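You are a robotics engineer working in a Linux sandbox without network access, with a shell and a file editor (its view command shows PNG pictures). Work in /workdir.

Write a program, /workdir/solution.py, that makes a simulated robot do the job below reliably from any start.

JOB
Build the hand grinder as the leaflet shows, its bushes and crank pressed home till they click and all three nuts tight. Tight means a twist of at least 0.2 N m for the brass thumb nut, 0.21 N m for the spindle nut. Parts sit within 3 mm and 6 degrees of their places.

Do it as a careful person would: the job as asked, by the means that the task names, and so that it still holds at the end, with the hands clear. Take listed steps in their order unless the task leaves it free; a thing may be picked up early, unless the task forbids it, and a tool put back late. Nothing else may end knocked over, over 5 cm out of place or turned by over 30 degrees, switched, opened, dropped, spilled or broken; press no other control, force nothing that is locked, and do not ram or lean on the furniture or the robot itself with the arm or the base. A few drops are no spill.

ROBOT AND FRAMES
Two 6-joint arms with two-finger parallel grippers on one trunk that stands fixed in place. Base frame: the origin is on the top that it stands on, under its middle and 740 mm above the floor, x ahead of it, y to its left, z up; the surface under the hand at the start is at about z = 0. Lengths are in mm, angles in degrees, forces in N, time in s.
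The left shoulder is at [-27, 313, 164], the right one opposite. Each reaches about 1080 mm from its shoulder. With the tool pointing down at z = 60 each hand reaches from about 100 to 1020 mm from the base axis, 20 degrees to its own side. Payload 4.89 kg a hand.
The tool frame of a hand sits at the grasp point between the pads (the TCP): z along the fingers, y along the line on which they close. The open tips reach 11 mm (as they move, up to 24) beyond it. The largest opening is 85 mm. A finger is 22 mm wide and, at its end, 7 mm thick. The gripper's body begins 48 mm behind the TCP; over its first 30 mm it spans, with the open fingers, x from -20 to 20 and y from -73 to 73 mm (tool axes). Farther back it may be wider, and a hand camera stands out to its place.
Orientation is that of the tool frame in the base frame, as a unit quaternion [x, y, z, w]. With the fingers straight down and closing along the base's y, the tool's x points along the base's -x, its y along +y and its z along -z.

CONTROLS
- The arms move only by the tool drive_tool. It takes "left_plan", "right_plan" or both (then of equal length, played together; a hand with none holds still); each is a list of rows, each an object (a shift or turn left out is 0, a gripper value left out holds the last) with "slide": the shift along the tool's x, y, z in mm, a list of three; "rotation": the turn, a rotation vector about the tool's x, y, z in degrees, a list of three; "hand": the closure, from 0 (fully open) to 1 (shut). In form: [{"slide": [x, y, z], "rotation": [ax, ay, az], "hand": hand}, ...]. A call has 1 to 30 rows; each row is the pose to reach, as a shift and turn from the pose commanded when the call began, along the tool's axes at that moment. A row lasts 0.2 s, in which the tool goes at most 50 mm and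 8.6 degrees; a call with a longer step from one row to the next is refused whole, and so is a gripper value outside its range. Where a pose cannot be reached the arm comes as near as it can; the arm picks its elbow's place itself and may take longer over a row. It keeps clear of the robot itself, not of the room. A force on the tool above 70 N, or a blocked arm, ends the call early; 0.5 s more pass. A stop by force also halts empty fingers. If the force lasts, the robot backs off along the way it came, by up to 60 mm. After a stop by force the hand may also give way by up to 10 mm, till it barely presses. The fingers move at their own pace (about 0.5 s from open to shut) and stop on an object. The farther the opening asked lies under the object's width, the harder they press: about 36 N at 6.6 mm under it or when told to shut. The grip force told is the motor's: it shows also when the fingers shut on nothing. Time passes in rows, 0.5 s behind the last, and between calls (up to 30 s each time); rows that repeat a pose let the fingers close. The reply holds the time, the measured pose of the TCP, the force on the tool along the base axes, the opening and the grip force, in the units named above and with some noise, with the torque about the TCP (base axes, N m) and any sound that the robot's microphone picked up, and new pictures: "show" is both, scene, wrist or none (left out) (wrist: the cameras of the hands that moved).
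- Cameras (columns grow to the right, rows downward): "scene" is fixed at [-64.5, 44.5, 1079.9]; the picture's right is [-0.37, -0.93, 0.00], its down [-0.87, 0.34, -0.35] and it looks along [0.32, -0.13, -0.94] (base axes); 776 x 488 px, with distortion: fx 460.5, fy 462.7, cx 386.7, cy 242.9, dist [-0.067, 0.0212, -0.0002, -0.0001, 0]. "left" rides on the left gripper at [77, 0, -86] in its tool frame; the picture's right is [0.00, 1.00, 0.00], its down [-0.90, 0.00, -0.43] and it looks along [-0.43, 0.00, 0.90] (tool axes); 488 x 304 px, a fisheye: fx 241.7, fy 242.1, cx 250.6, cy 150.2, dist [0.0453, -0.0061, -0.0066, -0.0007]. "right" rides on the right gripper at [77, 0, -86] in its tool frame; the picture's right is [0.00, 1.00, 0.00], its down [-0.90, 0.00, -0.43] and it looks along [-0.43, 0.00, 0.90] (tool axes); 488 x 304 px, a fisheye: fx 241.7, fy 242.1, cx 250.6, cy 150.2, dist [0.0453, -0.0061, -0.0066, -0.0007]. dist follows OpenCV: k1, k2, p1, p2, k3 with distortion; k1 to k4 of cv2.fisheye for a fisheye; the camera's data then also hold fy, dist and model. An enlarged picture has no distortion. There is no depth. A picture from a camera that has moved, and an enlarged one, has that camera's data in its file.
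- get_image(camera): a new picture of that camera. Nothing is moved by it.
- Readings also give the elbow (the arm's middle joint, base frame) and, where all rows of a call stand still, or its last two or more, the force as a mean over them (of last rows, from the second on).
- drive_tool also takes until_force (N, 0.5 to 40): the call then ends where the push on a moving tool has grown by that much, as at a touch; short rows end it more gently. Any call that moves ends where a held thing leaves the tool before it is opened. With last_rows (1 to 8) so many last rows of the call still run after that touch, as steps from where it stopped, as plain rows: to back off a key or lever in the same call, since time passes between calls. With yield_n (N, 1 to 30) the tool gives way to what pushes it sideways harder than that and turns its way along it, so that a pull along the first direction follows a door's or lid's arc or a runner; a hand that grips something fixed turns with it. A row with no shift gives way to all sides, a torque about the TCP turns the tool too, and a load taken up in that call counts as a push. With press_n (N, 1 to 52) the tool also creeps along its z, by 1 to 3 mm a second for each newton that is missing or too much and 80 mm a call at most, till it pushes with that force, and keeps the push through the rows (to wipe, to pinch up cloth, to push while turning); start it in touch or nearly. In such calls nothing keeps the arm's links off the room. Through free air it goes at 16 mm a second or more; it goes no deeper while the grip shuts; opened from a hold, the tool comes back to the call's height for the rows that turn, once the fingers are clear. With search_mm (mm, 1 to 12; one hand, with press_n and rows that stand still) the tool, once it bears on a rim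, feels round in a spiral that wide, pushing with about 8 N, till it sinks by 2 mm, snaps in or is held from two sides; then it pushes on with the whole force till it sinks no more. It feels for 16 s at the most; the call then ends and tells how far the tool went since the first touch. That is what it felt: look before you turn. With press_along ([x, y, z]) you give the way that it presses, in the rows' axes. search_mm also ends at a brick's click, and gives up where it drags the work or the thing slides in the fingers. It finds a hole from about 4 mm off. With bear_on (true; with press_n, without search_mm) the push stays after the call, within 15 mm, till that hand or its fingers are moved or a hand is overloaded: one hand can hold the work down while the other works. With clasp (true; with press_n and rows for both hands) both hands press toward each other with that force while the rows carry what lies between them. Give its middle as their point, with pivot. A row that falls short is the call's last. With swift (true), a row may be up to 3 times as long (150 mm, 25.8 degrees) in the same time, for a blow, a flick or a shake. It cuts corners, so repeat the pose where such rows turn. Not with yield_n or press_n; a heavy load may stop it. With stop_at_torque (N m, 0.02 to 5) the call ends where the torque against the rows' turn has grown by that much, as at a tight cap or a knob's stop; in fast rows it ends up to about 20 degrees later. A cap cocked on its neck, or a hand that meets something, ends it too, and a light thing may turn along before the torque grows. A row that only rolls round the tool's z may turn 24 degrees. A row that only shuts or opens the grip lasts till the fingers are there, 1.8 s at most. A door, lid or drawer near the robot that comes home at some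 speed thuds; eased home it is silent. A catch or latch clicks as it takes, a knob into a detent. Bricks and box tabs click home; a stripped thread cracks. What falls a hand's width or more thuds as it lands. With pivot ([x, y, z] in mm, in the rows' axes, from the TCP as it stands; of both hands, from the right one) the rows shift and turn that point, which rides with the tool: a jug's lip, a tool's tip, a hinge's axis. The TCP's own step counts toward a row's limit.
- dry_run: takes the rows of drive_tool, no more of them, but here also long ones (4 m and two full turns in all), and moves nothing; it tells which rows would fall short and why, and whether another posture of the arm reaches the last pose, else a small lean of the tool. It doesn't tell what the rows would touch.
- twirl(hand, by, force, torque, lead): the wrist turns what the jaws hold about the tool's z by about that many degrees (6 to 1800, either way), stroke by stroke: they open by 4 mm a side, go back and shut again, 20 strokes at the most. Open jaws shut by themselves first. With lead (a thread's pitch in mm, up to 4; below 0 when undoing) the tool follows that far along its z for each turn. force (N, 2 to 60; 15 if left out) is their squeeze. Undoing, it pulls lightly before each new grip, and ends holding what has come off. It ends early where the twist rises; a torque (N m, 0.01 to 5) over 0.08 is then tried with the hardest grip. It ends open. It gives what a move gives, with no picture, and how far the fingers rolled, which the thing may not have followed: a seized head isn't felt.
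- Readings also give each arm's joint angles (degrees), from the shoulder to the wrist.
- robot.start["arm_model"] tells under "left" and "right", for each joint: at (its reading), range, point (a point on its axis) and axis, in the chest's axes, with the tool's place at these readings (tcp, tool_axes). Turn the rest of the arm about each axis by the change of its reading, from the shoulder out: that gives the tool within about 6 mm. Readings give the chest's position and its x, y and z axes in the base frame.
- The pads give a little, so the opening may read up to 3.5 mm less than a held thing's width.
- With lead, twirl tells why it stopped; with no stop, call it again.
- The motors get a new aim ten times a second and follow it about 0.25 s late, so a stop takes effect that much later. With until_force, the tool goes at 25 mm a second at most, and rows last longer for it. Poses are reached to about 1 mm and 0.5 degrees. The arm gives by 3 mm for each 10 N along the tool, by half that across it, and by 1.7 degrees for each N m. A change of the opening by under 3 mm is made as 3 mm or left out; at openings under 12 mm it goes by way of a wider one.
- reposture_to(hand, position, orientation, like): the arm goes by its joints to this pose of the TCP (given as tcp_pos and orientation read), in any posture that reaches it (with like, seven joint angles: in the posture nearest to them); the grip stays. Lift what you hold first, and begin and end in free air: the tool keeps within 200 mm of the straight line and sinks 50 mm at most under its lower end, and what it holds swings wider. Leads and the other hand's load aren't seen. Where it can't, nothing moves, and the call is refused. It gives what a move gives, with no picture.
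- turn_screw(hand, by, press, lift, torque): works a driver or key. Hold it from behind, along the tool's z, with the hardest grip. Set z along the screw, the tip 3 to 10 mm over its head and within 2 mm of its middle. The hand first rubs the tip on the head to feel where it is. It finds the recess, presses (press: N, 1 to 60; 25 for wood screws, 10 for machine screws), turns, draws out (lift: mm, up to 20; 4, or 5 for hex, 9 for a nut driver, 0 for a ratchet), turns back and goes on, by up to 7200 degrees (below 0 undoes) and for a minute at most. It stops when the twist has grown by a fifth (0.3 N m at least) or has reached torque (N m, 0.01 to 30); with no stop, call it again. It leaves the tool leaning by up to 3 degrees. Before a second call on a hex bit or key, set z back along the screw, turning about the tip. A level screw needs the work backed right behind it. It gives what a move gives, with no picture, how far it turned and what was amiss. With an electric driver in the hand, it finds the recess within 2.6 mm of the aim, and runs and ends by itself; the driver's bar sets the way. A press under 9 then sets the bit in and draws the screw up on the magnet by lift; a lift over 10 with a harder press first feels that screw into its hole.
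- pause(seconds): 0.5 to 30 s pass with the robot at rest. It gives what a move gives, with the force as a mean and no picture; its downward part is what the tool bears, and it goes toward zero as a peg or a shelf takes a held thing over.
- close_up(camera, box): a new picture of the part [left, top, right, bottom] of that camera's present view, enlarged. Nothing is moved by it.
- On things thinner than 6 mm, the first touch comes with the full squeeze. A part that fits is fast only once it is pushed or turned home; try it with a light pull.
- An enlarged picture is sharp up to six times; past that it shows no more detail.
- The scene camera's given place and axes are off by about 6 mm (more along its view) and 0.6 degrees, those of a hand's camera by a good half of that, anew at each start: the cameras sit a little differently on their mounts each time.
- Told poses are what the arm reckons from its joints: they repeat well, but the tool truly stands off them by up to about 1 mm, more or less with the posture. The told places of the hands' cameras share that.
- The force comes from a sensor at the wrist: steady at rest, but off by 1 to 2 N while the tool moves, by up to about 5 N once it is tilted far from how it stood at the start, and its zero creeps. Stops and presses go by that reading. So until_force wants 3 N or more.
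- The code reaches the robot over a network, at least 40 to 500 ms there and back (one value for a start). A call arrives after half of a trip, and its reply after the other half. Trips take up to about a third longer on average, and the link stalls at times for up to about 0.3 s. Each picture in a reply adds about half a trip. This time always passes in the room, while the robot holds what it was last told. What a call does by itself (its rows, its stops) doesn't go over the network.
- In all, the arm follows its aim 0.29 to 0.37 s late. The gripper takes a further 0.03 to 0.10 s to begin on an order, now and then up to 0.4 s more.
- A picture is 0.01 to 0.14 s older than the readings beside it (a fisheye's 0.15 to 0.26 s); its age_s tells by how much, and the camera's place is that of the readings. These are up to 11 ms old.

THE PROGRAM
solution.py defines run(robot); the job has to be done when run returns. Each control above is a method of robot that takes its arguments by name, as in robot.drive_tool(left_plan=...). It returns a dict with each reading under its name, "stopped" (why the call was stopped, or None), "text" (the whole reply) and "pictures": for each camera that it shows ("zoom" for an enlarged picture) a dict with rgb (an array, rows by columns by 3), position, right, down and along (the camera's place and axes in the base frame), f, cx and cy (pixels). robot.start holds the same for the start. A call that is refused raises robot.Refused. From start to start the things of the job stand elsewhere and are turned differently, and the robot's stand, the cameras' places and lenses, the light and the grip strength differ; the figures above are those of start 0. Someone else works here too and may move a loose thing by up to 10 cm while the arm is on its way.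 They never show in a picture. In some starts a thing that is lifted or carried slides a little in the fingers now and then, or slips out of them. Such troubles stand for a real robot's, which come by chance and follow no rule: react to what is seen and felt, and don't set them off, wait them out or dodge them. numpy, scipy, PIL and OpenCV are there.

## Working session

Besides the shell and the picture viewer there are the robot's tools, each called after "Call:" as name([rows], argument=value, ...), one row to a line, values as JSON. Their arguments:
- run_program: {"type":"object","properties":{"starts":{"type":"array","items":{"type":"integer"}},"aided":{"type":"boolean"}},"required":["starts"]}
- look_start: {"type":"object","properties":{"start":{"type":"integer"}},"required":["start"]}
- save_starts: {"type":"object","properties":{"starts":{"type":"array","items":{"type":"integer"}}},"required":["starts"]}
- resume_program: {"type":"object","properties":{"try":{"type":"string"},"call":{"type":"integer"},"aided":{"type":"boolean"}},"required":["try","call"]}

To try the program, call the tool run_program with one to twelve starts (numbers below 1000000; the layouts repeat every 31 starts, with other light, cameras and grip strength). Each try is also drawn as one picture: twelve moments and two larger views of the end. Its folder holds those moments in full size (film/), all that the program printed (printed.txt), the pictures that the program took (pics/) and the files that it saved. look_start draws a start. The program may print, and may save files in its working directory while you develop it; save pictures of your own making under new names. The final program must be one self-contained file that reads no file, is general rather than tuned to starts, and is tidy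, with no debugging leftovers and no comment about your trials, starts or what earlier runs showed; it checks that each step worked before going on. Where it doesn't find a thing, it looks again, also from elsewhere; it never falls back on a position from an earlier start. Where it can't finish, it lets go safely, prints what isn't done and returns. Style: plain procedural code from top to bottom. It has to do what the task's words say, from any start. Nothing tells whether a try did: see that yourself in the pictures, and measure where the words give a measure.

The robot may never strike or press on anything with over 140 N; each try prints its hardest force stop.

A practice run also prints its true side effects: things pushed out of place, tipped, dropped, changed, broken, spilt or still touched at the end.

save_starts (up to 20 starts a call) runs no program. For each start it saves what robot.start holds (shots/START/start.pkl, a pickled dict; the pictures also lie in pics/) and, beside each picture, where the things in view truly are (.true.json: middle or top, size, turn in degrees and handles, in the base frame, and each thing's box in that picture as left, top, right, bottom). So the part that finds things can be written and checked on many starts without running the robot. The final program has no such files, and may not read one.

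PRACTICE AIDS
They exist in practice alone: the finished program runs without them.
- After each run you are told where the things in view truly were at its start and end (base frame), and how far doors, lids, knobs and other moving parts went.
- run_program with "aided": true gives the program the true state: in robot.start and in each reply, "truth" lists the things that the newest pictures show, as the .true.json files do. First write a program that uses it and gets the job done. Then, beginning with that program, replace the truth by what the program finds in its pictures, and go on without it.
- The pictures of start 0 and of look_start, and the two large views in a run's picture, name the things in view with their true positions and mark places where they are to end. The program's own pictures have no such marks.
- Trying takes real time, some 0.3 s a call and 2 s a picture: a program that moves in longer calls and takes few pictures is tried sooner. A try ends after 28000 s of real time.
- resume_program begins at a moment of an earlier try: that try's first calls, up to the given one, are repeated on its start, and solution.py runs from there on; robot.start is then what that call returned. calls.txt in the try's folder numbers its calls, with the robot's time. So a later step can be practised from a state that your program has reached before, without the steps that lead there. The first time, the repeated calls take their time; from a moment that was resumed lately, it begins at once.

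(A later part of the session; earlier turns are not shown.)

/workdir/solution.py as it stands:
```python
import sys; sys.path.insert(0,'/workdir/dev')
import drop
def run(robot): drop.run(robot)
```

```bash
cd /workdir; cat dev/drv.py dev/drop.py dev/sand.py; cat dev/fd.py dev/odd.py; cat tmp/t21.py
```

```text
"""Development driver: runs the program with logging."""
import sys; sys.path.insert(0,'/workdir/dev')
import lib, time, pickle, traceback, numpy as np, cv2
from aid import NAMES, true_pose
G=lib.__dict__
LOG=open('log.txt','w'); DEPTH=[0]; R=[None]; T0=time.time()
FAILS=[]
def log(*a):
    note=f" !{len(FAILS)} travels failed, first {FAILS[0]}" if FAILS else ''; FAILS.clear()
    print(f"[{R[0].n} {R[0].t:.0f}s]"+' '*DEPTH[0],*a,note,file=LOG,flush=True)
def P(pose): return f"({pose[0,3]:.1f},{pose[1,3]:.1f},{pose[2,3]:.1f} t{lib.tilt_of(pose):.1f} y{lib.heading(pose[:2,0]):.0f})"
def short(x):
    if isinstance(x,dict):
        if 'grip' in x: return f"plan[{x['hand']} c{x['cost']:.0f} w{x['width']} b{x['back']} pitch{180-lib.tilt_of(x['grip']):.0f} tool{P(x['pose']@x['grip'])}]"
        if 'rgb' in x: return 'view'
        if 'name' in x: return f"{x['name']}{P(x['pose'])}"+(f"s{x['sure']:.2f}" if 'sure' in x else '')
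    if isinstance(x,np.ndarray): return P(x) if x.shape==(4,4) else str(np.round(x).astype(int).tolist()) if x.size<7 else f"{len(x)}pts"
    if isinstance(x,(list,tuple)):
        if len(x) and isinstance(x[0],dict) and 'rgb' in x[0]: return f"{len(x)}views"
        if len(x)>3 and not isinstance(x[0],dict): return f"[{len(x)}]"
        return '['+' '.join(short(e) for e in x)+']'
    if isinstance(x,(float,np.floating)): return f"{x:.2f}"
    if isinstance(x,Robot) or callable(x): return ''
    return str(x)
def truth_note(thing):
    ts=[t for t in R[0].truth.values() if NAMES.get(t['name'])==thing['name']]
    if not ts: return ''
    pts=lib.apply(thing['pose'],lib.part_skin(thing['name'])); c=(pts.min(0)+pts.max(0))/2
    t=min(ts,key=lambda t:np.linalg.norm(c-t['centre']))
    return f"true{t['centre']} tilt{t['tilt']} yaw{t['yaw']} z{t['foot_top_z']}"
class Robot:
    def __init__(s,r): s.r=r; s.Refused=r.Refused; s.start=r.start; s.n=0; s.t=0; s.truth={}; s.pics=0; s.take(r.start)
    def take(s,r):
        for t in r.get('truth') or (): s.truth[(t['name'],tuple(t['centre']))]=t
    def fresh(s,hand):
        if s.start.get('truth'): s.truth={}; s.get_image(camera=hand)
    def __getattr__(s,k):
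        f=getattr(s.r,k)
        def g(**kw):
            try: r=f(**kw)
            except s.Refused as e: log('REFUSED',k,str(e)[:200]); raise
            s.n+=1; s.t=r.get('t') or s.t; s.take(r); s.pics+=k=='close_up'
            opts={a:b for a,b in kw.items() if not a.endswith('_plan') and a!='press_along'}
            extra=[l[:170] for l in r['text'].split('\n') if l and not l.startswith(('left','right','chest','t:','truth','stops so far'))]
            if k=='dry_run' and 'fall short' in r['text']: log('DRY',r['text'][28:150].replace('\n',' '))
            if k=='twirl' and s.start.get('truth'):
                s.fresh(kw['hand']); log('truth',[(t['name'],t['centre'],t['yaw']) for t in s.truth.values() if any(w in t['name'] for w in('crank','spindle','bed','stone'))])
            extra=[e for e in extra if not e.startswith('hardest')]; rows=kw.get('left_plan') or kw.get('right_plan') or [{}]
            if k=='drive_tool' and rows[-1]=={'rotation':[0,0,lib.STROKE]}: opts['stroke']=1
            if k in('drive_tool','twirl') and (extra or 'press_n' in opts or 'stroke' in opts):
                h=kw.get('hand') or ('left' if 'left_plan' in kw else 'right')
                log(f"{k} {h} {opts} p={r.get(h+'_tcp_pos')} F={r.get(h+'_wrist_force')} T={r.get(h+'_ft_torque')} gap={r.get(h+'_finger_gap')} {extra}")
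            return r
        return g
def slim(v): return {k:x for k,x in v.items() if k not in('smooth','label','left','redness')}
def dump(name,**kw):
    pickle.dump({'arms':{h:{k:v for k,v in a.items() if k!='lens'} for h,a in lib.ARMS.items()},'things':lib.THINGS,'todo':lib.TO_DO,'n':R[0].n,'truth':list(R[0].truth.values()),**kw},open(f'{name}.pkl','wb'))
def safely(f,*a):
    try: return f(*a)
    except Exception as e: return 'HOOKFAIL '+repr(e)
def wrap(name,before=False,after=None,quiet=None,pre=None):
    f=G[name]
    def g(*a,**k):
        head=name+'('+' '.join(filter(None,[short(x) for x in a]))+')'
        if before: log(head)
        if pre: safely(pre,*a)
        t=time.process_time(); DEPTH[0]+=1
        try: r=f(*a,**k)
        except BaseException as e: DEPTH[0]-=1; log(name,'RAISED',type(e).__name__,e) if before else 0; raise
        DEPTH[0]-=1
        if not (quiet and quiet(r)): log(name if before else head,'->',short(r),safely(after,r,*a) if after else '',f"cpu{time.process_time()-t:.0f}" if time.process_time()-t>3 else '')
        return r
    G[name]=g
def after_measure(r,views,thing,*a):
    if r<0.5: dump(f'm{R[0].n}',views=[slim(v) for v in views],thing=thing)
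    return P(thing['pose'])
def after_inspect(r,robot,part):
    return ''
def after_height(r,robot,hand,part,seat):
    robot.fresh(hand); return truth_note(part)
def after_refit(r,robot,hand,side=()):
    a=lib.ARMS[hand]; robot.fresh(hand); dump(f'r{R[0].n}',views=[slim(v) for v in (*side,LAST[0])],hand=hand,old=OLD[0])
    return f"moved {np.round(a['load'][1][:3,3]-OLD[0][:3,3],1)} turned {np.round(lib.turn_of(a['load'][1]@lib.inverse(OLD[0])),1)} gap {a['gap']} {P(a['load'][0]['pose'])} {truth_note(a['load'][0])}"
LAST=[None]
OLD=[None]
def pre_refit(robot,hand,*_): OLD[0]=lib.ARMS[hand]['load'][1]
def pre_recover(robot,hand,*_):
    a=lib.ARMS[hand]; log('DROP',short(a['load'][0]),'low',round(lib.lowest(a['tool'],0,a['load'])),'from bed',round(lib.size((a['tool']-lib.named('bed')[0]['pose'])[:2,3]))); print('DROP',short(a['load'][0]))
def after_recover(r,robot,hand,*_):
    robot.fresh(hand); return [(t['name'],t['centre'],t['tilt']) for t in robot.truth.values() if t['tilt']>3]
def pre_stock(views,middle,radius,*_): dump(f's{R[0].n}',views=[slim(v) for v in views],middle=middle,radius=radius)
def after_survey(r,robot,*_):
    return ' '.join(short(t) for t in lib.THINGS if t['name'] not in lib.SEATS)
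def after_wrench(robot,h):
    robot.fresh(h); return [(t['name'],t['centre'],t['yaw']) for t in robot.truth.values() if any(w in t['name'] for w in('spindle','bed','stone'))]
def install():
    wrap('look_at_feet',True,after=lambda r,robot:' '.join(short(t) for t in lib.THINGS[2:])); wrap('clear_shoulders',quiet=lambda r:not r); wrap('shift_bed',quiet=lambda r:not r,after=lambda r,robot:short(lib.named('bed')[0]))
    wrap('survey',True,after_survey); wrap('mount',True,pre=lambda *a:dump(f'c{R[0].n}')); wrap('watch',quiet=lambda r:len(r)==2); wrap('take_stock',pre=pre_stock); wrap('find_bed')
    wrap('calibrate',after=lambda r,robot,hand,t:f"{np.round((lib.inverse(lib.CAMERA_MOUNT)@lib.ARMS[hand]['mount'])[:3,3],1)} {np.round(lib.turn_of(lib.inverse(lib.CAMERA_MOUNT)@lib.ARMS[hand]['mount']),2)} {P(t['pose'])}")
    wrap('confirm',after=lambda r,v,p:short(p)+' '+truth_note(p),pre=lambda v,p:dump(f'i{R[0].n}',views=[slim(x) for x in v],thing=p)); wrap('inspect',True); wrap('measure',after=after_measure); wrap('plan_move'); wrap('plan_relay'); wrap('take',after=lambda r,robot,p,plan:f"gap {lib.ARMS[plan['hand']]['gap']}")
    wrap('refit_load',after=after_refit,pre=pre_refit); wrap('seek_bed',True); wrap('look_from_side'); wrap('bring',quiet=lambda r:r is not None); wrap('sink'); wrap('set_down',True); wrap('insert',True); wrap('height_over',after=after_height); wrap('sits',quiet=lambda r:r)
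    wrap('press_home',True); wrap('tighten',True); wrap('hold_stone',after=lambda r,robot,h,*_:P(lib.ARMS[lib.OTHER[h]]['tool'])); wrap('wrench',after=lambda r,robot,h,*_:after_wrench(robot,h)); wrap('twirl_down'); wrap('recover',True,after=after_recover,pre=pre_recover); wrap('restock',True)
    tr=G['travel']
    def travel(robot,hand,goal):
        r=tr(robot,hand,goal)
        if not r: FAILS.append(hand[0]+P(goal))
        return r
    G['travel']=travel
    lk=G['look']
    def look(*a):
        LAST[0]=lk(*a); return LAST[0]
    G['look']=look
def run(robot,main=None):
    cv2.setNumThreads(1)
    R[0]=Robot(robot); install()
    try: (main or lib.run)(R[0])
    except Exception: log(traceback.format_exc()); print(traceback.format_exc()[-900:])
    dump('end'); print(f"todo {len(lib.TO_DO)} robot {R[0].t:.0f}s real {time.time()-T0:.0f}s cpu {time.process_time():.0f}s pics {R[0].pics}")
"""Practice only: lets go of the load on the last stretch of the way to its seat."""
import sys; sys.path.insert(0,'/workdir/dev')
import drv, lib, numpy as np
def run(robot, every=4, far=110):
    G=lib.__dict__; seed=int(abs(robot.start['left_tcp_pos'][0])*10+abs(robot.start['right_tcp_pos'][1])*10+robot.start['pictures']['left']['rgb'][::7,::7].sum())
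    rng=np.random.default_rng(seed); first=rng.integers(every); todo={k for k in range(17) if k%every==first}; inside=[False]
    ins,tr=G['insert'],G['travel']
    def insert(*a):
        inside[0]=True
        try: return ins(*a)
        finally: inside[0]=False
    def travel(robot,hand,goal):
        arm=lib.ARMS[hand]; step=17-len(lib.TO_DO)
        if inside[0] and arm['load'] and step in todo:
            poses=lib.route(hand,arm['aim'],goal,arm['gap'],arm['load'])
            if poses and lib.reachable(robot,hand,poses):
                todo.discard(step); d=rng.uniform(5,far)
                cut=next(k for k,p in enumerate(poses) if lib.size((p-goal)[:2,3])<=d)
                if cut>20: lib.follow(robot,hand,poses[:cut-10]); poses=poses[cut-10:]; cut=10
                rows=lib.rows_to(hand,poses[:cut+1]); rows+=[dict(rows[-1])]
                for r in rows[max(cut-1,0):]: r['hand']=float(np.clip(1-(arm['gap']+9)/85.4,0,1))
                lib.drive(robot,hand,rows); drv.log('FORCED',round(d)); print('forced',end=' ')
                raise lib.Slipped
        return tr(robot,hand,goal)
    G['insert'],G['travel']=insert,travel
    drv.run(robot)
import sys; sys.path.insert(0,'/workdir/dev')
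import drv, lib, pickle
from lib import *
from drv import log, P
def setup(robot,path):
    d=pickle.load(open(path,'rb')); ARMS.clear(); ARMS.update(d['arms']); THINGS[:]=d['things']; TO_DO[:]=d['todo']
    st=pickle.load(open('/workdir/shots/12/start.pkl','rb'))
    for h in SIDE: ARMS[h].update(lens=st['pictures'][h],load=None)
    if robot:
        take_readings(robot.pause(seconds=0.5))
        for a in ARMS.values(): a['aim']=a['tool']
def tell(robot,*names):
    robot.truth={}
    for c in('scene','left','right'): robot.get_image(camera=c)
    print([(t['name'],t['centre'],t['yaw'],t['tilt']) for t in robot.truth.values() if any(w in t['name'] for w in names)])
def state(h):
    a=ARMS[h]; return f"{h} {P(a['tool'])} gap {a['gap']} F{a['force']} T{a['torque']}"
SWEEP=[rod(33,6,46,'grey'),rod(60,46,60,'grey'),rod(78,60,145,'grey'),rod(104,112,170,'grey'),rod(45,170,285,'grey')]
def plan(cands,nut_tools,things):
    out=[]
    for h in SIDE:
        o=OTHER[h]
        ns=sorted(nut_tools,key=lambda t:abs(posture(o,t)[5]))[0]
        far=tool_of(o,np.array([SIDE[o]*80,420,610,0,0,0]))
        for tag,tool,gap in cands:
            room=min(room_at(hand_points(backed(tool,b),gap),0,things) for b in(0,15,30,60))
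            if room<0.5: continue
            own=arm_room(h,tool,far)
            if own<0: continue
            a,b=links(h,posture(h,tool)),links(o,posture(o,ns))
            ll=(cdist(a[:,:3],b[:,:3])-a[:,3:]-b[:,3]).min()
            out.append((round(min(room,6)*3+min(own,30)+min(ll,60),1),h,tag,round(room,1),round(own),round(ll),tool,ns,gap))
    return sorted(out,key=lambda x:-x[0])
def options(mode):
    bed=named('bed')[0]; nut=bed['pose']@frame((46,0,122.5))
    nut_tools=[nut@frame(turn=(0,0,y))@grip_pose(8,30.6,0) for y in ANY]
    things=standing(*named('spindle nut'))+[new_thing('sweep',raised(nut,-7),SWEEP)]
    if mode=='stone': c=[((y,p,f),bed['pose']@frame((46,0,91),(0,0,y))@grip_pose(f,56,p,7.5),62) for y in ANY for p in(62,76,90,-62,-76,-90) for f in(2,6)]
    if mode=='trap': c=[((y,p,f),bed['pose']@frame((-92,0,81),(0,0,y))@grip_pose(f,26.6,p),34) for y in(0,180) for p in(0,6,-6) for f in(5,7)]
    if mode=='handle': c=[((y,p,f),bed['pose']@frame((-86,0,98),(0,0,y))@grip_pose(f,18,p),28) for y in ANY for p in(0,25,-25,50,-50) for f in(34,)]
    return plan(c,nut_tools,things)
def experiment(robot,mode):
    setup(robot,'/workdir/runs/034_start12/c629.pkl')
    tell(robot,'bed','crank','spindle','stone','gear','rest')
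    for t in named('spindle nut'): forget(t)
    _,h,tag,room,own,ll,tool,ns,gap=options(mode)[0]; o=OTHER[h]; print(h,tag,room,own,ll)
    spot=[ns[:3,3]]
    THINGS.append(new_thing('spindle nut',named('bed')[0]['pose']@frame((46,0,122.5))))
    make_way(robot,h,spot); make_way(robot,o,spot)
    set_gap(robot,o,39); print(travel(robot,o,backed(ns,24)), go_straight(robot,o,ns,5,until_force=8))
    set_gap(robot,h,gap)
    ar=lib.arm_room; far=tool_of(o,np.array([SIDE[o]*80,420,610,0,0,0]))
    if not travel(robot,h,backed(tool,90)):
        lib.arm_room=lambda hand,t,other=None: ar(hand,t,far)
        print('coarse check skipped',travel(robot,h,backed(tool,90)))
    print(robot.dry_run(**{h+'_plan':rows_to(h,line(ARMS[h]['aim'],tool,10))})['text'][:200])
    print(go_straight(robot,h,tool,5,until_force=8),state(h),apart(ARMS[h]['tool'],tool))
    set_gap(robot,h,0,4); print(state(h))
    for k in range(4):
        r=take_readings(robot.twirl(hand=o,by=1800,force=15,torque=0.3,lead=1.25))
        print([l for l in r['text'].split('\n') if l.startswith(('stop','fingers','heard'))],state(o),state(h))
        tell(robot,'bed','crank','spindle','stone')
        if 'stopped' in r['text']: break
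    for c in('scene',h,o): robot.get_image(camera=c)
def probe(robot,o,sign,steps):
    set_gap(robot,o,0,4); out=[]
    for k in range(steps):
        take_readings(robot.drive_tool(**{o+'_plan':[{'rotation':[0,0,sign*1.0]}]*4})); a=ARMS[o]
        out.append((round(heading(a['tool'][:2,0]),1),float(a['torque'][2])))
        if sign>0 and abs(a['torque'][2])>0.34: break
    print(out); a['aim']=a['tool']; set_gap(robot,o,45,4)
def verify(robot):
    experiment(robot,'stone'); o='left'; ARMS[o]['aim']=ARMS[o]['tool']
    probe(robot,o,1,10); tell(robot,'spindle','stone')
    probe(robot,o,-1,25); tell(robot,'spindle','stone')
def harder(robot):
    import io,contextlib
    with contextlib.redirect_stdout(io.StringIO()): experiment(robot,'stone')
    o='left'; tell(robot,'spindle','stone')
    for tq in (0.3,0.4,0.5,0.65,0.8):
        r=take_readings(robot.twirl(hand=o,by=1800,force=15,torque=tq,lead=1.25))
        print(tq,[l for l in r['text'].split('\n') if l.startswith(('stop','fingers','heard','strokes'))],state('right'))
        tell(robot,'spindle','stone','bed')
        if 'rose' not in r['text']: break
def feel(robot):
    setup(robot,'/workdir/runs/034_start12/'+FIRST)
    part=inspect(robot,named('bridge')[0]); h='left'
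    best=None
    for flip in (0,180):
        pose=part['pose']@frame(turn=(0,0,flip)); grip=frame((-69,0,0))@grip_pose(1.2,32,0)
        c=stance_cost(h,pose@grip,44,standing(part),parking('right',[pose[:3,3]])[0])
        if best is None or c<best[0]: best=(c,pose,grip)
    print(take(robot,part,{'hand':h,'pose':best[1],'grip':best[2],'width':32,'back':32,'seats':[best[1]]}))
    go_straight(robot,h,raised(ARMS[h]['aim'],60),8)
    def probe(tip,yaw,tag):
        pose=frame((*tip[:2],0),(0,0,yaw))@frame((-107,0,0))
        pts=apply(pose,[(x,y,9.8) for x in np.arange(-20,107.1,3) for y in(-16,-8,0,8,16)])
        B=links('right',posture('right',ARMS['right']['tool']))[4:]
        d=cdist(pts[:,:2],B[:,:2]); zs=np.where(d<B[:,3],B[:,2]-np.sqrt(np.maximum(B[:,3]**2-d**2,0)),999); pred=min(zs.min(),tip[2]+40)
        z=tip[2]; tool=raised(pose,z-9.8)@inverse(ARMS[h]['load'][1])
        far=frame(turn=(0,0,yaw))[:3,0]*-40
        ar=lib.arm_room; lib.arm_room=lambda hand,t,other=None: ar(hand,t,tool_of('right',np.array([-115,420,610,0,0,0])))
        ok=tag!=(205,0) or travel(robot,h,frame(far)@tool); lib.arm_room=ar
        if not ok: print(tag,'no way'); return
        go_straight(robot,h,frame(far)@tool,15,until_force=8)
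        if go_straight(robot,h,tool,8,until_force=4): print(tag,'touch on the way in',ARMS[h]['load'][0]['pose'][:3,3]-pose[:3,3])
        else:
            take_readings(robot.pause(seconds=0.5)); t0=ARMS[h]['torque']; f0=ARMS[h]['force']
            for k in range(40):
                r=drive(robot,h,rows_to(h,[raised(tool,1.5*k)]*2))
                if size(ARMS[h]['torque']-t0)>0.12 or r['stopped'] or z+1.5*k>pred+6: break
            print(tag,'top at',round(apply(ARMS[h]['load'][0]['pose'],(107,0,9.8))[2],1),'model',round(zs.min(),1),np.round(ARMS[h]['torque']-t0,2),r['stopped'],flush=True)
            go_straight(robot,h,tool,8)
        go_straight(robot,h,frame(far)@tool,15)
    print(travel(robot,'right',tool_of('right',np.array([-45,400,610,0,0,0]))),joints(posture('right',ARMS['right']['aim'])))
    ahead,aside=arm_axes('right',-45); yaw=heading(-aside)
    for a,b in ((205,0),(195,0),(185,0),(175,0),(160,0),(140,0),(110,0),(130,45),(130,-45),(130,65),(130,-65)):
        probe(foot('right')+a*aside+b*ahead+(0,0,68),yaw,(a,b))
FIRST=sorted((f.split('/')[-1] for f in glob.glob('/workdir/runs/034_start12/c*.pkl')),key=lambda f:int(f[1:-4]))[0]
import sys; sys.path.insert(0,'/workdir/dev')
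from aid import *
PAL=np.array([(0,0,0),(90,110,120),(150,190,215),(40,80,140),(150,150,150),(0,170,0),(0,120,255),(0,255,255),(220,150,255),(0,0,255),(255,100,0),(70,50,50),(255,255,255)],np.uint8)
def load(s,run='023'):
    d=pickle.load(open(f'/workdir/runs/{run}_start{s}/survey.pkl','rb'))
    for v in d['views']:
        v['smooth']=cv2.GaussianBlur(v['rgb'].astype(np.float32),(0,0),.8); v['slack']=4
        v['balls']=np.vstack([links(h,posture(h,v['arms'][h])) if h==v['hand'] else arm_balls(h,v['arms'][h]) for h in SIDE]+[[(-5,0,20,50),(-30,0,80,50)]])
    return d
def tilt(P): return round(float(np.degrees(np.arccos(np.clip(P[2,2],-1,1)))))
def judge(found,truth):
    T=[t for t in truth if t['name'] in NAMES]; used=set(); out=[]
    for f in found:
        c=bulk(f)[0]
        k=min(range(len(T)),key=lambda k:size(c[:2]-T[k]['centre'][:2])); e=size(c[:2]-T[k]['centre'][:2])
        if e<25 and NAMES[T[k]['name']]==f['name']:
            used|={j for j in range(len(T)) if T[j]['name']==T[k]['name'] and size(np.array(T[j]['centre'])-T[k]['centre'])<10}
            bad=abs(tilt(f['pose'])-T[k]['tilt'])>10
            out.append(f"{f['name'][:6]} {f['sure']:.2f}/{e:.0f}"+(f" TILT {tilt(f['pose'])} vs {T[k]['tilt']}" if bad else ''))
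        else: out.append(f"[EXTRA {f['name']} {np.round(c).astype(int).tolist()} t{tilt(f['pose'])} {f['sure']:.2f}]")
    print('; '.join(out)); print('   missing',[(T[k]['name'],T[k]['centre']) for k in range(len(T)) if k not in used])
def overlay(v,things,label=False):
    im=PAL[v['label']].copy() if label else v['rgb'][:,:,::-1].copy()
    for t in things:
        for c,p in patches(v,t['shape'],t['pose']): cv2.polylines(im,[np.rint(p*8).astype(np.int32)],True,(255,0,255) if label else (255,255,0),1,cv2.LINE_AA,3)
    return im
def nearest_view(V,c): return min(V,key=lambda v:size(project(v,[c])[0]-(244,150)))
import json
def pic_view(path,mount=CAMERA_MOUNT,gap=85):
    j=json.load(open(path+'.json')); rgb=cv2.imread(path+'.png')[:,:,::-1].copy()
    C=T_of(j['position'],np.c_[j['right'],j['down'],j['along']]); tool=C@inverse(CAMERA_MOUNT)
    v=mkview({'rgb':rgb,**j},tool@mount,tool,gap); v['slack']=1; v['balls']=np.zeros((0,4)); return v
def undump(path):
    d=pickle.load(open(path,'rb')); ARMS.clear(); ARMS.update(d['arms']); THINGS[:]=d['things']; TO_DO[:]=d['todo']
    for a in ARMS.values(): a.setdefault('woods',[])
    for v in d.get('views',()):
        v['smooth']=cv2.GaussianBlur(v['rgb'].astype(np.float32),(0,0),.8); read_colours(v); v['left']=v['label'].copy()
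    return d
"""Only the steps with something unusual."""
import sys,subprocess,re
for l in subprocess.run(['python','/workdir/dev/lg.py',*sys.argv[1:]],capture_output=True,text=True).stdout.split('\n'):
    l=re.sub(r'\[#\d+ (survey|look_at_feet[^\]]*)\] ','',l); l=re.sub(r'(W-?[\d.]+ ){4,}(?=W)','W.. ',l); l=re.sub(r'(?<= )(\.\d\d ){3,}','... ',l); l=re.sub(r'\[#\d+ (hold_stone|wrench\(\w+)-> True *\] ','',l)
    if l.startswith('==') or re.search(r'CF|NOPLAN|FAIL|LEANT|STOP|\[#|dry|!\d|SIDE|hinf|CRACK|relay|rf([3-9]|\d\d)|/([4-9]|\d\d) |Trace',l): print(l[:430])
import sys; sys.path.insert(0,'dev')
from fd import *
ims=[]
for f in sys.argv[1:]:
    d=undump('runs/'+f+'.pkl'); p=d['thing']; V=d['views']
    part=[x for x in THINGS if x['name']==p['name'] and size(x['pose']-p['pose'])<1e-6][0]
    ok=confirm(V,part); print(f,ok,part['name'],round(part['sure'],2),round(measure(V,dict(part),0,(.1,.1,.1,.01,.01,.01)),2),tilt(part['pose']),round(underside(part['name'],part['pose']),1),[(t['name'],round(t.get('sure',0),2)) for t in THINGS if size((bulk(t)[0]-bulk(part)[0])[:2])<120])
    for v in V[:2]:
        ims.append(cv2.resize(overlay(v,[part]),(330,330))); ims.append(cv2.resize(overlay({**v,'label':v['left']},[part],True),(330,330)))
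tile(ims,4)
```

```bash
cd /workdir; cat src/54_room.py | sed -n 1,100p; cat dev/lib.py
```

```text
# ------------------------------------------------------------------ the bench and what else stands on it

CELL = 4.0
BENCH = np.stack(np.meshgrid(np.arange(-120, 840, CELL), np.arange(-1400, 1400, CELL), [0], indexing="ij"), -1)[:, :, 0]
LEAF = [bar(143, 214, -30, 3, "paper")]
RACK = [bar(124, 35, 0, RACK_TOP, "wood"), bar(105, 5, RACK_TOP, 36, "wood")]


def seen_at(view, image, points):
    """What an image of a view holds at a grid of points; 0 outside it."""
    local = apply(inverse(view["pose"]), points)
    pixels = np.float32(local[..., :2] / np.maximum(local[..., 2:], 0.1) * view["f"] + view["centre"])
    return cv2.remap(image, pixels[..., 0], pixels[..., 1], cv2.INTER_NEAREST)


def votes(views, points):
    """For each of a grid of points, how many views see wood there and how many something else."""
    labels = np.array([seen_at(view, view["left"], points) for view in views])
    other = (labels > LABELS.index("brown")).sum(0)
    return (labels > 0).sum(0) - other, other


def best_rectangle(evidence, half, yaws):
    """The place on the bench where a rectangle stands out most from its surroundings, and by how much."""
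    steps = np.arange(-65, 66) * CELL
    grid, best = np.stack(np.meshgrid(steps, steps, [0], indexing="ij"), -1)[:, :, 0], (-np.inf, None)
    for yaw in yaws:
        outside = flat_distance(bar(*half, 0, 0, "wood"), apply(frame(turn=(0, 0, -yaw)), grid)[..., :2])
        inside, rim = (outside < 0) & (outside > -40), (outside > 2) & (outside < 20)
        scores = cv2.filter2D(np.float32(evidence), -1, inside / inside.sum() - rim / rim.sum(),
                              borderType=cv2.BORDER_CONSTANT)
        if scores.max() > best[0]:
            best = scores.max(), frame(BENCH.reshape(-1, 3)[scores.argmax()], (0, 0, yaw))
    return best


def find_wall(views):
    """How far ahead the bench ends at the wall: the sharpest change of colour that runs all along it."""
    strip = BENCH[BENCH[:, 0, 0] > 640]
    change, count = 0, 50
    for view in views:
        light = np.log(seen_at(view, view["smooth"], strip) + 20)
        seen = seen_at(view, view["label"], strip) > 0
        seen = seen[2:] & seen[:-2]
        change += (np.minimum(np.linalg.norm(light[2:] - light[:-2], axis=2), 0.4) * seen).sum(1)
        count += seen.sum(1)
    peaks, sizes = find_peaks(change / count, prominence=0.01)
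    return strip[1 + peaks[sizes["prominences"].argmax()], 0, 0] if len(peaks) else 690.0


def find_leaflet(views, middle):
    """The two leaves of the leaflet, or else a block over all the bench where it may stand."""
    wood, other = votes(views, BENCH)
    behind = (np.abs(BENCH[..., 1] - middle) < 550) & (BENCH[..., 0] > 400)
    covered = np.where(other > 2 * wood, 1, -np.sign(wood)) * behind
    score, pose = best_rectangle(covered, (97, 210), np.arange(-30, 30.1, 1.5))
    if score < 0.6:
        return [new_thing("unknown", frame((680, middle, 0)), [bar(100, 400, 0, 275, "paper")])]
    return [new_thing("leaflet", pose @ frame((48 * side, 0, 132), (0, 70 * side, 0)), LEAF) for side in (-1, 1)]


def find_racks(views, middle):
    """The two wooden blocks, which are redder than the bench."""
    top = BENCH + (0, 0, RACK_TOP)
    labels = np.array([seen_at(view, view["label"], top) for view in views])
    plain = (labels > 0) & (labels <= LABELS.index("brown"))
    redness = sum(seen_at(view, view["redness"], top) * seen for view, seen in zip(views, plain))
    redness = np.clip(redness / ((labels > 0).sum(0) + 0.5), -0.01, 0.12)
    redness *= (np.abs(BENCH[..., 1] - middle) < 720) * (np.abs(BENCH[..., 0] - 350) < 310)
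    racks = []
    for _ in range(2):
        yaw = heading(best_rectangle(redness, (120, 33), range(0, 180, 6))[1][:2, 0])
        score, pose = best_rectangle(redness, (120, 33), yaw + np.arange(-4, 4.1))
        racks += [new_thing("rack", pose, RACK)] * bool(score > 0.02)
        redness[flat_distance(RACK[0], apply(inverse(pose), BENCH)[..., :2]) < 15] = 0
    return racks


def find_clutter(views, within):
    """Boxes round whatever the views show on the bench that isn't accounted for."""
    grid = BENCH[::2, ::2]
    heights, filled = np.zeros(grid.shape[:2]), within(grid)
    for z in range(4, 280, 12):
        wood, other = votes(views, grid + (0, 0, z))
        filled = filled & (other > 3 * wood) & (other > (z > 100))
        filled = cv2.morphologyEx(np.uint8(filled), cv2.MORPH_OPEN, np.ones((2, 2) if z > 4 else (3, 3))) > 0
        heights[filled] = z + 10
    count, labels = cv2.connectedComponents(np.uint8(heights > 0))
    boxes = []
    for patch in (labels == k for k in range(1, count)):
        middle, sides, yaw = cv2.minAreaRect(np.float32(grid[patch][:, :2] - CELL))
        box = bar(*np.divide(sides, 2) + 2 * CELL, 0, np.percentile(heights[patch], 85), "paper", corner=min(sides) / 4)
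        boxes.append(new_thing("clutter", frame((*middle, 0), (0, 0, yaw)), [box]))
    return boxes
import glob,sys,pickle,time,os
_src=''.join(open(f).read() for f in sorted(glob.glob('/workdir/src/*.py')))
open('/workdir/tmp/main.py','w').write(_src)
exec(compile(_src,'/workdir/tmp/main.py','exec'))
np.set_printoptions(suppress=True,linewidth=200,precision=3)
def mkview(p,pose,tool=None,gap=85):
    rgb=p['rgb']
    log=cv2.GaussianBlur(rgb.astype(np.float32),(0,0),0.8)
    return {'rgb':rgb,'smooth':log,'pose':pose,'f':p['f'],'centre':np.array([p['cx'],p['cy']]),'faint':0.035,'blockers':[(hand_shape(gap),tool)] if tool is not None else [],'tool':tool}
def T_of(t,R):
    T=np.eye(4);T[:3,:3]=R;T[:3,3]=t;return T
def draw(view,items,scale=2,crop=None,gamma=0.7):
    im=cv2.resize((255*(view['rgb'][:,:,::-1]/255.)**gamma).astype(np.uint8),None,fx=scale,fy=scale,interpolation=cv2.INTER_CUBIC)
    allp=[]
    for shape,pose,others in items:
        pts,tan=edges(view,shape,pose,others)
        if not len(pts): continue
        px,n=pixels_and_normals(view,apply(pose,pts),tan@pose[:3,:3].T)
        off,tr=nearest_edges(view,px,n,1.2); allp.append(px)
        for q,t in zip(px,tr):
            c=((q+.5)*scale-.5)
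            cv2.circle(im,(int(c[0]*16),int(c[1]*16)),12,(0,255,255) if t>.4 else (255,0,255),-1,cv2.LINE_AA,4)
    if crop and allp:
        a=np.vstack(allp); c=((a.min(0)+a.max(0))/2*scale).astype(int); w=int((a.max(0)-a.min(0)).max()*scale/2)+20
        im=cv2.copyMakeBorder(im,w,w,w,w,0)[c[1]:c[1]+2*w,c[0]:c[0]+2*w]; im=cv2.resize(im,(crop,crop),interpolation=cv2.INTER_AREA)
    return im
def tile(ims,cols,name='/workdir/tmp/a.png'):
    H=max(i.shape[0] for i in ims);W=max(i.shape[1] for i in ims)
    ims=[cv2.copyMakeBorder(i,0,H-i.shape[0],0,W-i.shape[1],0) for i in ims]
    while len(ims)%cols: ims.append(ims[0]*0)
    cv2.imwrite(name,np.vstack([np.hstack(ims[i:i+cols]) for i in range(0,len(ims),cols)]))
```

```bash
cd /workdir; cat src/*.py > solution.py; python -c "import ast;ast.parse(open('solution.py').read())"; wc solution.py; cat src/30_fit.py src/50_measure.py
```

```text
  2222  14306 110507 solution.py
# ------------------------------------------------------------------ fitting shapes to pictures
# A view is an undistorted picture with its camera's pose and the hand that is in it.


def project(view, points):
    local = apply(inverse(view["pose"]), points)
    return local[:, :2] / np.maximum(local[:, 2:], 1.0) * view["f"] + view["centre"]


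def on_level(view, pixels, z):
    """Where the rays through these pixels meet the level plane at height z."""
    rays = np.c_[(np.atleast_2d(pixels) - view["centre"]) / view["f"], np.ones(len(np.atleast_2d(pixels)))]
    rays = rays @ view["pose"][:3, :3].T
    eye = view["pose"][:3, 3]
    return eye + rays * ((z - eye[2]) / np.minimum(rays[:, 2], -0.05))[:, None]


def unblocked(points, seen, eye, blockers):
    """Which of the points that count as seen lie behind none of the (shape, pose) blockers."""
    for shape, pose in blockers:
        back = inverse(pose)
        seen[seen] = ~hidden(shape, apply(back, points[seen]), apply(back, eye))
    return seen


def in_sight(view, points, blockers):
    """Which points lie inside the picture and behind neither the hand nor the blockers."""
    pixels = project(view, points)
    seen = np.all((pixels > 4) & (pixels < np.array(view["smooth"].shape[1::-1]) - 5), axis=1)
    return unblocked(points, seen, view["pose"][:3, 3], list(blockers) + view["blockers"])


def edges(view, shape, pose, others=()):
    """The points of a shape's edges that the view shows, and their tangents, in the shape's frame."""
    eye = apply(inverse(pose), view["pose"][:3, 3])
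    step = 3.0 * size(eye) / view["f"]
    points, tangents, probes = [], [], []
    for prism in shape:
        ring, along = tooth_outline(prism) if prism["teeth"] else outline(prism, step)
        facing = prism["high"] if eye[2] > prism["high"] else prism["low"]
        for z in (facing,) if prism["teeth"] or prism["colour"] == "bore" else (prism["low"], prism["high"]):
            points.append(at_height(ring, z))
            tangents.append(at_height(along, 0))
            probes.append(points[-1] + (0, 0, (0.9 if z == prism["high"] else -0.9) * (prism["colour"] == "bore")))
        if prism["teeth"] or prism["colour"] == "bore":
            continue
        to_eye = eye[:2] - prism["at"]
        if prism["corner"] == 0:
            feet = prism["half"] * np.array([(1, 1), (1, -1), (-1, 1), (-1, -1)])
        elif prism["corner"] == prism["half"].max() < size(to_eye):
            angle = np.arctan2(to_eye[1], to_eye[0]) + np.arccos(prism["corner"] / size(to_eye)) * np.array([-1, 1])
            feet = prism["corner"] * np.c_[np.cos(angle), np.sin(angle)]
        else:
            continue
        count = int(min(40, (prism["high"] - prism["low"]) * size(to_eye) / size(eye) / step))
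        for z in prism["low"] + (np.arange(count) + 0.5) / max(count, 1) * (prism["high"] - prism["low"]):
            points.append(at_height(feet + prism["at"], z))
            tangents.append(np.tile([0.0, 0.0, 1.0], (len(feet), 1)))
            probes.append(points[-1])
    seen = in_sight(view, apply(pose, np.vstack(probes)), [(shape, pose)] + list(others))
    return np.vstack(points)[seen], np.vstack(tangents)[seen]


def pixels_and_normals(view, points, tangents):
    pixels = project(view, points)
    along = project(view, points + 0.2 * tangents) - pixels
    along /= np.maximum(np.hypot(along[:, 0], along[:, 1]), 1e-9)[:, None]
    return pixels, np.c_[-along[:, 1], along[:, 0]]


def sample(image, pixels):
    pixels = pixels.astype(np.float32)
    return cv2.remap(image, pixels[..., 0], pixels[..., 1], cv2.INTER_LINEAR, borderMode=cv2.BORDER_REPLICATE)


def contrast(view, pixels, normals, reach):
    """How sharply the colour changes across each edge point, at offsets of -reach..reach pixels."""
    offsets = np.arange(-reach - 0.5, reach + 1.0)
    profile = sample(view["smooth"], pixels[:, None] + offsets[None, :, None] * normals[:, None])
    return np.linalg.norm(np.diff(profile, axis=1), axis=2) / (profile.mean((1, 2))[:, None] + 30)


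def nearest_edges(view, pixels, normals, spread):
    """For each edge point the offset of the likeliest edge in the picture, and the trust in it."""
    reach = int(2.5 * spread) + 2
    slope = contrast(view, pixels, normals, reach)
    before, middle, after = slope[:, :-2], slope[:, 1:-1], slope[:, 2:]
    offset = np.arange(1 - reach, reach) + 0.5 * (after - before) / np.maximum(2 * middle - before - after, 1e-6)
    offset = np.clip(offset, -reach, reach)
    trust = middle ** 2 / (middle ** 2 + view["faint"] ** 2) * np.exp(-0.5 * (offset / spread) ** 2)
    trust[(middle < before) | (middle < after)] = 0
    best = (np.arange(len(pixels)), trust.argmax(1))
    return offset[best], trust[best]


def support(view, shape, pose, others=()):
    """The share of the shape's visible edges that the picture bears out."""
    points, tangents = edges(view, shape, pose, others)
    if len(points) < 12:
        return 0.0
    pixels, normals = pixels_and_normals(view, apply(pose, points), tangents @ pose[:3, :3].T)
    spread = np.hypot(1.0, 0.3 * view["f"] / size(pose[:3, 3] - view["pose"][:3, 3]))
    return float(nearest_edges(view, pixels, normals, spread)[1].mean())


def slide_to_edges(view, shape, pose, axes, reach, others=()):
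    """Tries all shifts of up to reach along two axes and gives the pose whose edges agree best."""
    points, tangents = edges(view, shape, pose, others)
    if len(points) < 12:
        return pose
    keep = slice(None, None, 1 + len(points) // 400)
    points, tangents = apply(pose, points[keep]), tangents[keep] @ pose[:3, :3].T
    pixels, normals = pixels_and_normals(view, points, tangents)
    rates = np.array([((project(view, points + axis) - pixels) * normals).sum(1) for axis in axes])
    span = int(reach * np.hypot(*rates).max()) + 2
    slope = contrast(view, pixels, normals, span)
    slope = slope ** 2 / (slope ** 2 + 4 * view["faint"] ** 2)
    steps = np.linspace(-reach, reach, 2 * min(span, 40) + 1)
    shifts = np.array([(a, b) for a in steps for b in steps if np.hypot(a, b) <= reach])
    columns = np.clip(np.rint(shifts @ rates).astype(int) + span, 0, 2 * span)
    return frame(shifts[slope[np.arange(len(points)), columns].mean(1).argmax()] @ np.array(axes)) @ pose


def fit(views, shape, pose, give, axes=None, others=(), reach=1.3):
    """Draws a shape onto the edges within reach in the views; give is its freedom along and about the axes."""
    axes = np.eye(3) if axes is None else axes
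    middle = np.mean([np.r_[p["at"], (p["low"] + p["high"]) / 2] for p in shape], axis=0)
    widest = np.clip(reach * views[0]["f"] / size(apply(pose, middle) - views[0]["pose"][:3, 3]), 3, 9)
    moved = np.zeros(6)
    for round_, spread in enumerate([*np.geomspace(widest, 1, 3 + int(widest / 2)), 1, 1]):
        if round_ % 3 == 0:
            shown = [(view, *edges(view, shape, pose, others)) for view in views]
        centre = apply(pose, middle)
        normal_matrix = np.diag(1.0 / np.maximum(give, 1e-4) ** 2)
        pull = -normal_matrix @ moved
        for view, points, tangents in shown:
            if len(points) < 6:
                continue
            points = apply(pose, points)
            pixels, normals = pixels_and_normals(view, points, tangents @ pose[:3, :3].T)
            offset, trust = nearest_edges(view, pixels, normals, spread)
            rate = np.array([((project(view, points + 0.1 * axis) - pixels) * normals).sum(1) * 10
                             for axis in axes.T]).T
            rate = np.c_[rate, np.cross((points - centre) @ axes, rate) * np.pi / 180]
            error = np.hypot(0.8, 0.15 * view["f"] / size(centre - view["pose"][:3, 3]))
            trust *= 25 / (trust.sum() + 40) / error ** 2
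            normal_matrix += rate.T @ (rate * trust[:, None])
            pull += rate.T @ (offset * trust)
        change = np.linalg.solve(normal_matrix, pull)
        moved += change
        pose = frame(centre + axes @ change[:3], axes @ change[3:]) @ frame(-centre) @ pose
    return pose



# ------------------------------------------------------------------ measuring


def new_thing(name, pose, shape=None):
    return {"name": name, "pose": pose, "shape": [dict(prism) for prism in shape or SHAPES[name]]}


def neighbours(thing):
    """The shapes and poses of the things that may hide this one."""
    middle, radius = bulk(thing)
    return [(other["shape"], other["pose"]) for other in THINGS if other is not thing and other["name"] in SHAPES
            and size(bulk(other)[0] - middle) < radius + bulk(other)[1] + 40]


def read_teeth(views, thing, others):
    """Turns each wheel of a thing so that its teeth lie on those in the views."""
    for prism in thing["shape"]:
        if not prism["teeth"]:
            continue
        turns = np.linspace(0, 360 / prism["teeth"], 36, endpoint=False)
        scores = np.zeros(len(turns))
        ring, along = (at_height(xy, z) for xy, z in zip(tooth_outline(prism), (prism["high"], 0)))
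        for view in views:
            seen = in_sight(view, apply(thing["pose"], ring), [(thing["shape"], thing["pose"])] + others)
            for k, turn in enumerate(turns if seen.sum() > 20 else ()):
                pose = thing["pose"] @ frame((*prism["at"], 0), (0, 0, turn)) @ frame((*-prism["at"], 0))
                pixels, normals = pixels_and_normals(view, apply(pose, ring[seen]), along[seen] @ pose[:3, :3].T)
                slope = contrast(view, pixels, normals, 1).mean(1)
                scores[k] += (slope / (slope + 2 * view["faint"])).sum()
        prism["phase"] += turns[(2 * scores + np.roll(scores, 1) + np.roll(scores, -1)).argmax()]


def measure(views, thing, reach, give):
    """Puts a thing where the views show it, at most reach away; gives how well they bear it out."""
    others, shape = neighbours(thing), thing["shape"]
    if reach:
        thing["pose"] = slide_to_edges(views[0], shape, thing["pose"], np.eye(3)[:2], reach, others)
    for _ in range(2 if any(prism["teeth"] for prism in shape) else 1):
        read_teeth(views, thing, others)
        thing["pose"] = fit(views, shape, thing["pose"], np.array(give), others=others)
    agreed = []
    for view in views:
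        shift = (fit([view], shape, thing["pose"], np.array([0.7, 0.7, 0.7, 0, 0, 0]), others=others) - thing["pose"])[:3, 3]
        shift *= min(1, 0.7 * view["slack"] / max(size(shift), 0.1))
        agreed.append(support(view, shape, frame(shift) @ thing["pose"], others))
    return min(agreed)


def calibrate(robot, hand, thing):
    """Finds how the camera sits on a hand, from views of one thing from all round."""
    arm, views = ARMS[hand], []
    middle, radius = bulk(thing)
    middle = middle * (1, 1, 0.4)
    swing = posture(hand, pointing_down(middle, 0))[0]
    turns = (-135, -80, -25, 30, 85, 140)
    if posture(hand, arm["tool"])[5] * SIDE[hand] > 0:
        turns = turns[::-1]
    for turn, above in zip(turns, (22, 4, 22, 4, 22, 4)):
        tools = [viewpoint(middle, far, swing + turn + more, 25.5 + above - pitch, above)
                 for pitch in (0, 15, -15, 30) for far in (140 + radius, 220 + radius) for more in (0, -20, 20)]
        if go_to_one(robot, hand, tools):
            views.append(look(robot, hand, middle, radius))
    matches, others, shape = [], neighbours(thing), thing["shape"]
    for view in views:
        pose = slide_to_edges(view, shape, thing["pose"], np.eye(3)[:2], 14, others)
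        pose = fit([view], shape, pose, np.array([5, 5, 5, 1, 1, 3]), others=others, reach=3)
        if support(view, shape, pose, others) > 0.3:
            points, tangents = edges(view, shape, pose, others)
            pixels, normals = pixels_and_normals(view, apply(pose, points), tangents @ pose[:3, :3].T)
            offset, trust = nearest_edges(view, pixels, normals, 1.0)
            matches.append((view, points, pixels + offset[:, None] * normals, normals * np.sqrt(trust)[:, None]))
    if len(matches) < 3:
        return False

    def misfit(x):
        pose, mount = frame((*x[6:8], 0)) @ thing["pose"] @ frame(turn=(0, 0, x[8])), CAMERA_MOUNT @ frame(x[:3], x[3:6])
        errors = [((project({**view, "pose": view["tool"] @ mount}, apply(pose, points)) - pixels) * normals).sum(1)
                  for view, points, pixels, normals in matches]
        return np.concatenate(errors + [x / (1.5, 1.5, 2.5, 0.2, 0.2, 0.2, 9, 9, 9)])

    best = least_squares(misfit, np.zeros(9), loss="soft_l1")
    if np.median(np.abs(best.fun)) > 1.0:
        return False
    arm.update(mount=CAMERA_MOUNT @ frame(best.x[:3], best.x[3:6]), slack=1.5)
    thing["pose"] = frame((*best.x[6:8], 0)) @ thing["pose"] @ frame(turn=(0, 0, best.x[8]))
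    return True
```

Call:
run_program(starts=[7,17])

```text
start 7: the program ran to its end; ended at 1964 s after 852 calls; force stops 0; side effects: none; picture: runs/045_start7/film.png
truly, at the start (base frame, mm): grinder bed middle [246.0, 105.0, 49.0], turned -89.0 degrees; drive gear middle [198.0, 534.0, 46.0], turned 159.0 degrees; double gear middle [389.0, 388.0, 40.0], turned -77.0 degrees; pinion spindle middle [222.0, 300.0, 56.0], turned 36.0 degrees; spacer pillar middle [374.0, -155.0, 50.0], turned -102.0 degrees; spacer pillar middle [362.0, -209.0, 50.0], turned -102.0 degrees; bridge bar middle [382.0, 133.0, 5.0], turned -113.0 degrees; steel flange middle [175.0, -129.0, 4.0], turned 151.0 degrees; small grindstone middle [246.0, -76.0, 8.0], turned 9.0 degrees; steel flange middle [179.0, -231.0, 4.0], turned -79.0 degrees; tool rest middle [455.0, -261.0, 42.0], turned 149.0 degrees; bronze bush middle [273.0, 389.0, 11.0], turned 9.0 degrees; bronze bush middle [23.0, 243.0, 11.0], turned -34.0 degrees; bronze bush middle [292.0, 294.0, 11.0], turned 146.0 degrees; brass thumb nut middle [375.0, -24.0, 7.0], turned 114.0 degrees; brass thumb nut middle [74.0, 120.0, 7.0], turned -132.0 degrees
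truly, at the end (base frame, mm): grinder bed middle [246.0, 105.0, 49.0], turned -89.0 degrees; drive gear middle [255.0, 151.0, 66.0], turned 145.0 degrees; double gear middle [256.0, 105.0, 54.0], turned -56.0 degrees; pinion spindle middle [256.0, 58.0, 76.0], turned 88.0 degrees; spacer pillar middle [256.0, 12.0, 43.0], turned -115.0 degrees; spacer pillar middle [255.0, 197.0, 43.0], turned -57.0 degrees; bridge bar middle [255.0, 104.0, 76.0], turned -90.0 degrees; steel flange middle [255.0, 59.0, 87.0], turned -90.0 degrees; small grindstone middle [255.0, 59.0, 99.0], turned 99.0 degrees; steel flange middle [255.0, 59.0, 111.0], turned 10.0 degrees; tool rest middle [212.0, 59.0, 57.0], turned 91.0 degrees; bronze bush middle [255.0, 151.0, 27.0], turned -36.0 degrees; bronze bush middle [256.0, 59.0, 27.0], turned 102.0 degrees; brass thumb nut middle [254.0, 197.0, 88.0], turned 110.0 degrees; brass thumb nut middle [256.0, 13.0, 88.0], turned -86.0 degrees; spindle nut middle [256.0, 58.0, 122.0], turned -102.0 degrees

start 17: the program ran to its end; ended at 2436 s after 958 calls; force stops 0; side effects: none; picture: runs/045_start17/film.png
truly, at the start (base frame, mm): grinder bed middle [304.0, -36.0, 49.0], turned -89.0 degrees; drive gear middle [320.0, 248.0, 46.0], turned -156.0 degrees; double gear middle [197.0, 154.0, 34.0], turned -101.0 degrees; pinion spindle middle [206.0, 335.0, 56.0], turned -75.0 degrees; spacer pillar middle [437.0, -252.0, 50.0], turned -92.0 degrees; spacer pillar middle [436.0, -307.0, 50.0], turned -92.0 degrees; bridge bar middle [420.0, -44.0, 5.0], turned -102.0 degrees; steel flange middle [572.0, -260.0, 4.0], turned 166.0 degrees; small grindstone middle [383.0, -553.0, 8.0], turned 54.0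 degrees; steel flange middle [207.0, -156.0, 4.0], turned -173.0 degrees; tool rest middle [172.0, -315.0, 42.0], turned -133.0 degrees; bronze bush middle [207.0, 20.0, 11.0], turned 9.0 degrees; bronze bush middle [286.0, 384.0, 11.0], turned 156.0 degrees; bronze bush middle [108.0, 41.0, 11.0], turned 21.0 degrees; brass thumb nut middle [290.0, -238.0, 7.0], turned -146.0 degrees; brass thumb nut middle [272.0, -510.0, 7.0], turned -64.0 degrees
truly, at the end (base frame, mm): grinder bed middle [303.0, -37.0, 49.0], turned -90.0 degrees; drive gear middle [312.0, 9.0, 66.0], turned 31.0 degrees; double gear middle [312.0, -37.0, 54.0], turned 75.0 degrees; pinion spindle middle [312.0, -83.0, 76.0], turned 146.0 degrees; spacer pillar middle [313.0, -129.0, 43.0], turned -121.0 degrees; spacer pillar middle [312.0, 54.0, 43.0], turned -30.0 degrees; bridge bar middle [312.0, -37.0, 76.0], turned -90.0 degrees; steel flange middle [312.0, -83.0, 111.0], turned 36.0 degrees; small grindstone middle [312.0, -83.0, 99.0], turned 40.0 degrees; steel flange middle [312.0, -83.0, 87.0], turned 71.0 degrees; tool rest middle [269.0, -84.0, 57.0], turned -90.0 degrees; bronze bush middle [312.0, -83.0, 27.0], turned -6.0 degrees; bronze bush middle [312.0, 9.0, 27.0], turned 112.0 degrees; brass thumb nut middle [313.0, -129.0, 88.0], turned -169.0 degrees; brass thumb nut middle [311.0, 55.0, 88.0], turned -19.0 degrees; spindle nut middle [312.0, -83.0, 122.0], turned 110.0 degrees
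```

View /workdir/runs/045_start17/film.png

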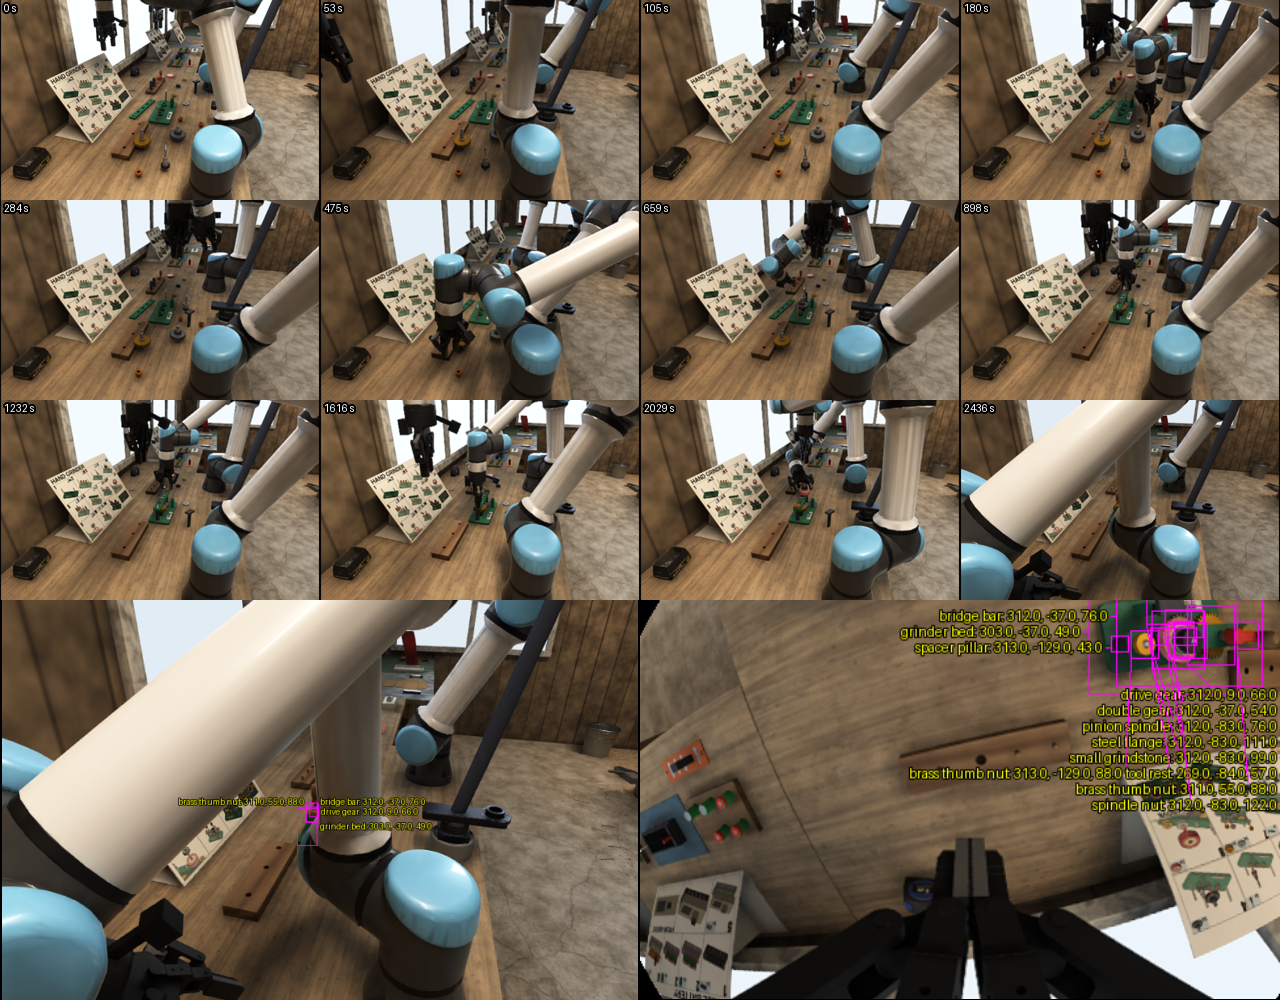

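```bash
cd /workdir; cat runs/045_start17/printed.txt | head; ls runs/045_start17; cp solution.py tmp/solution_v1.py
```

```text
calls.txt
film
film.png
pics
printed.txt
solution.py
```

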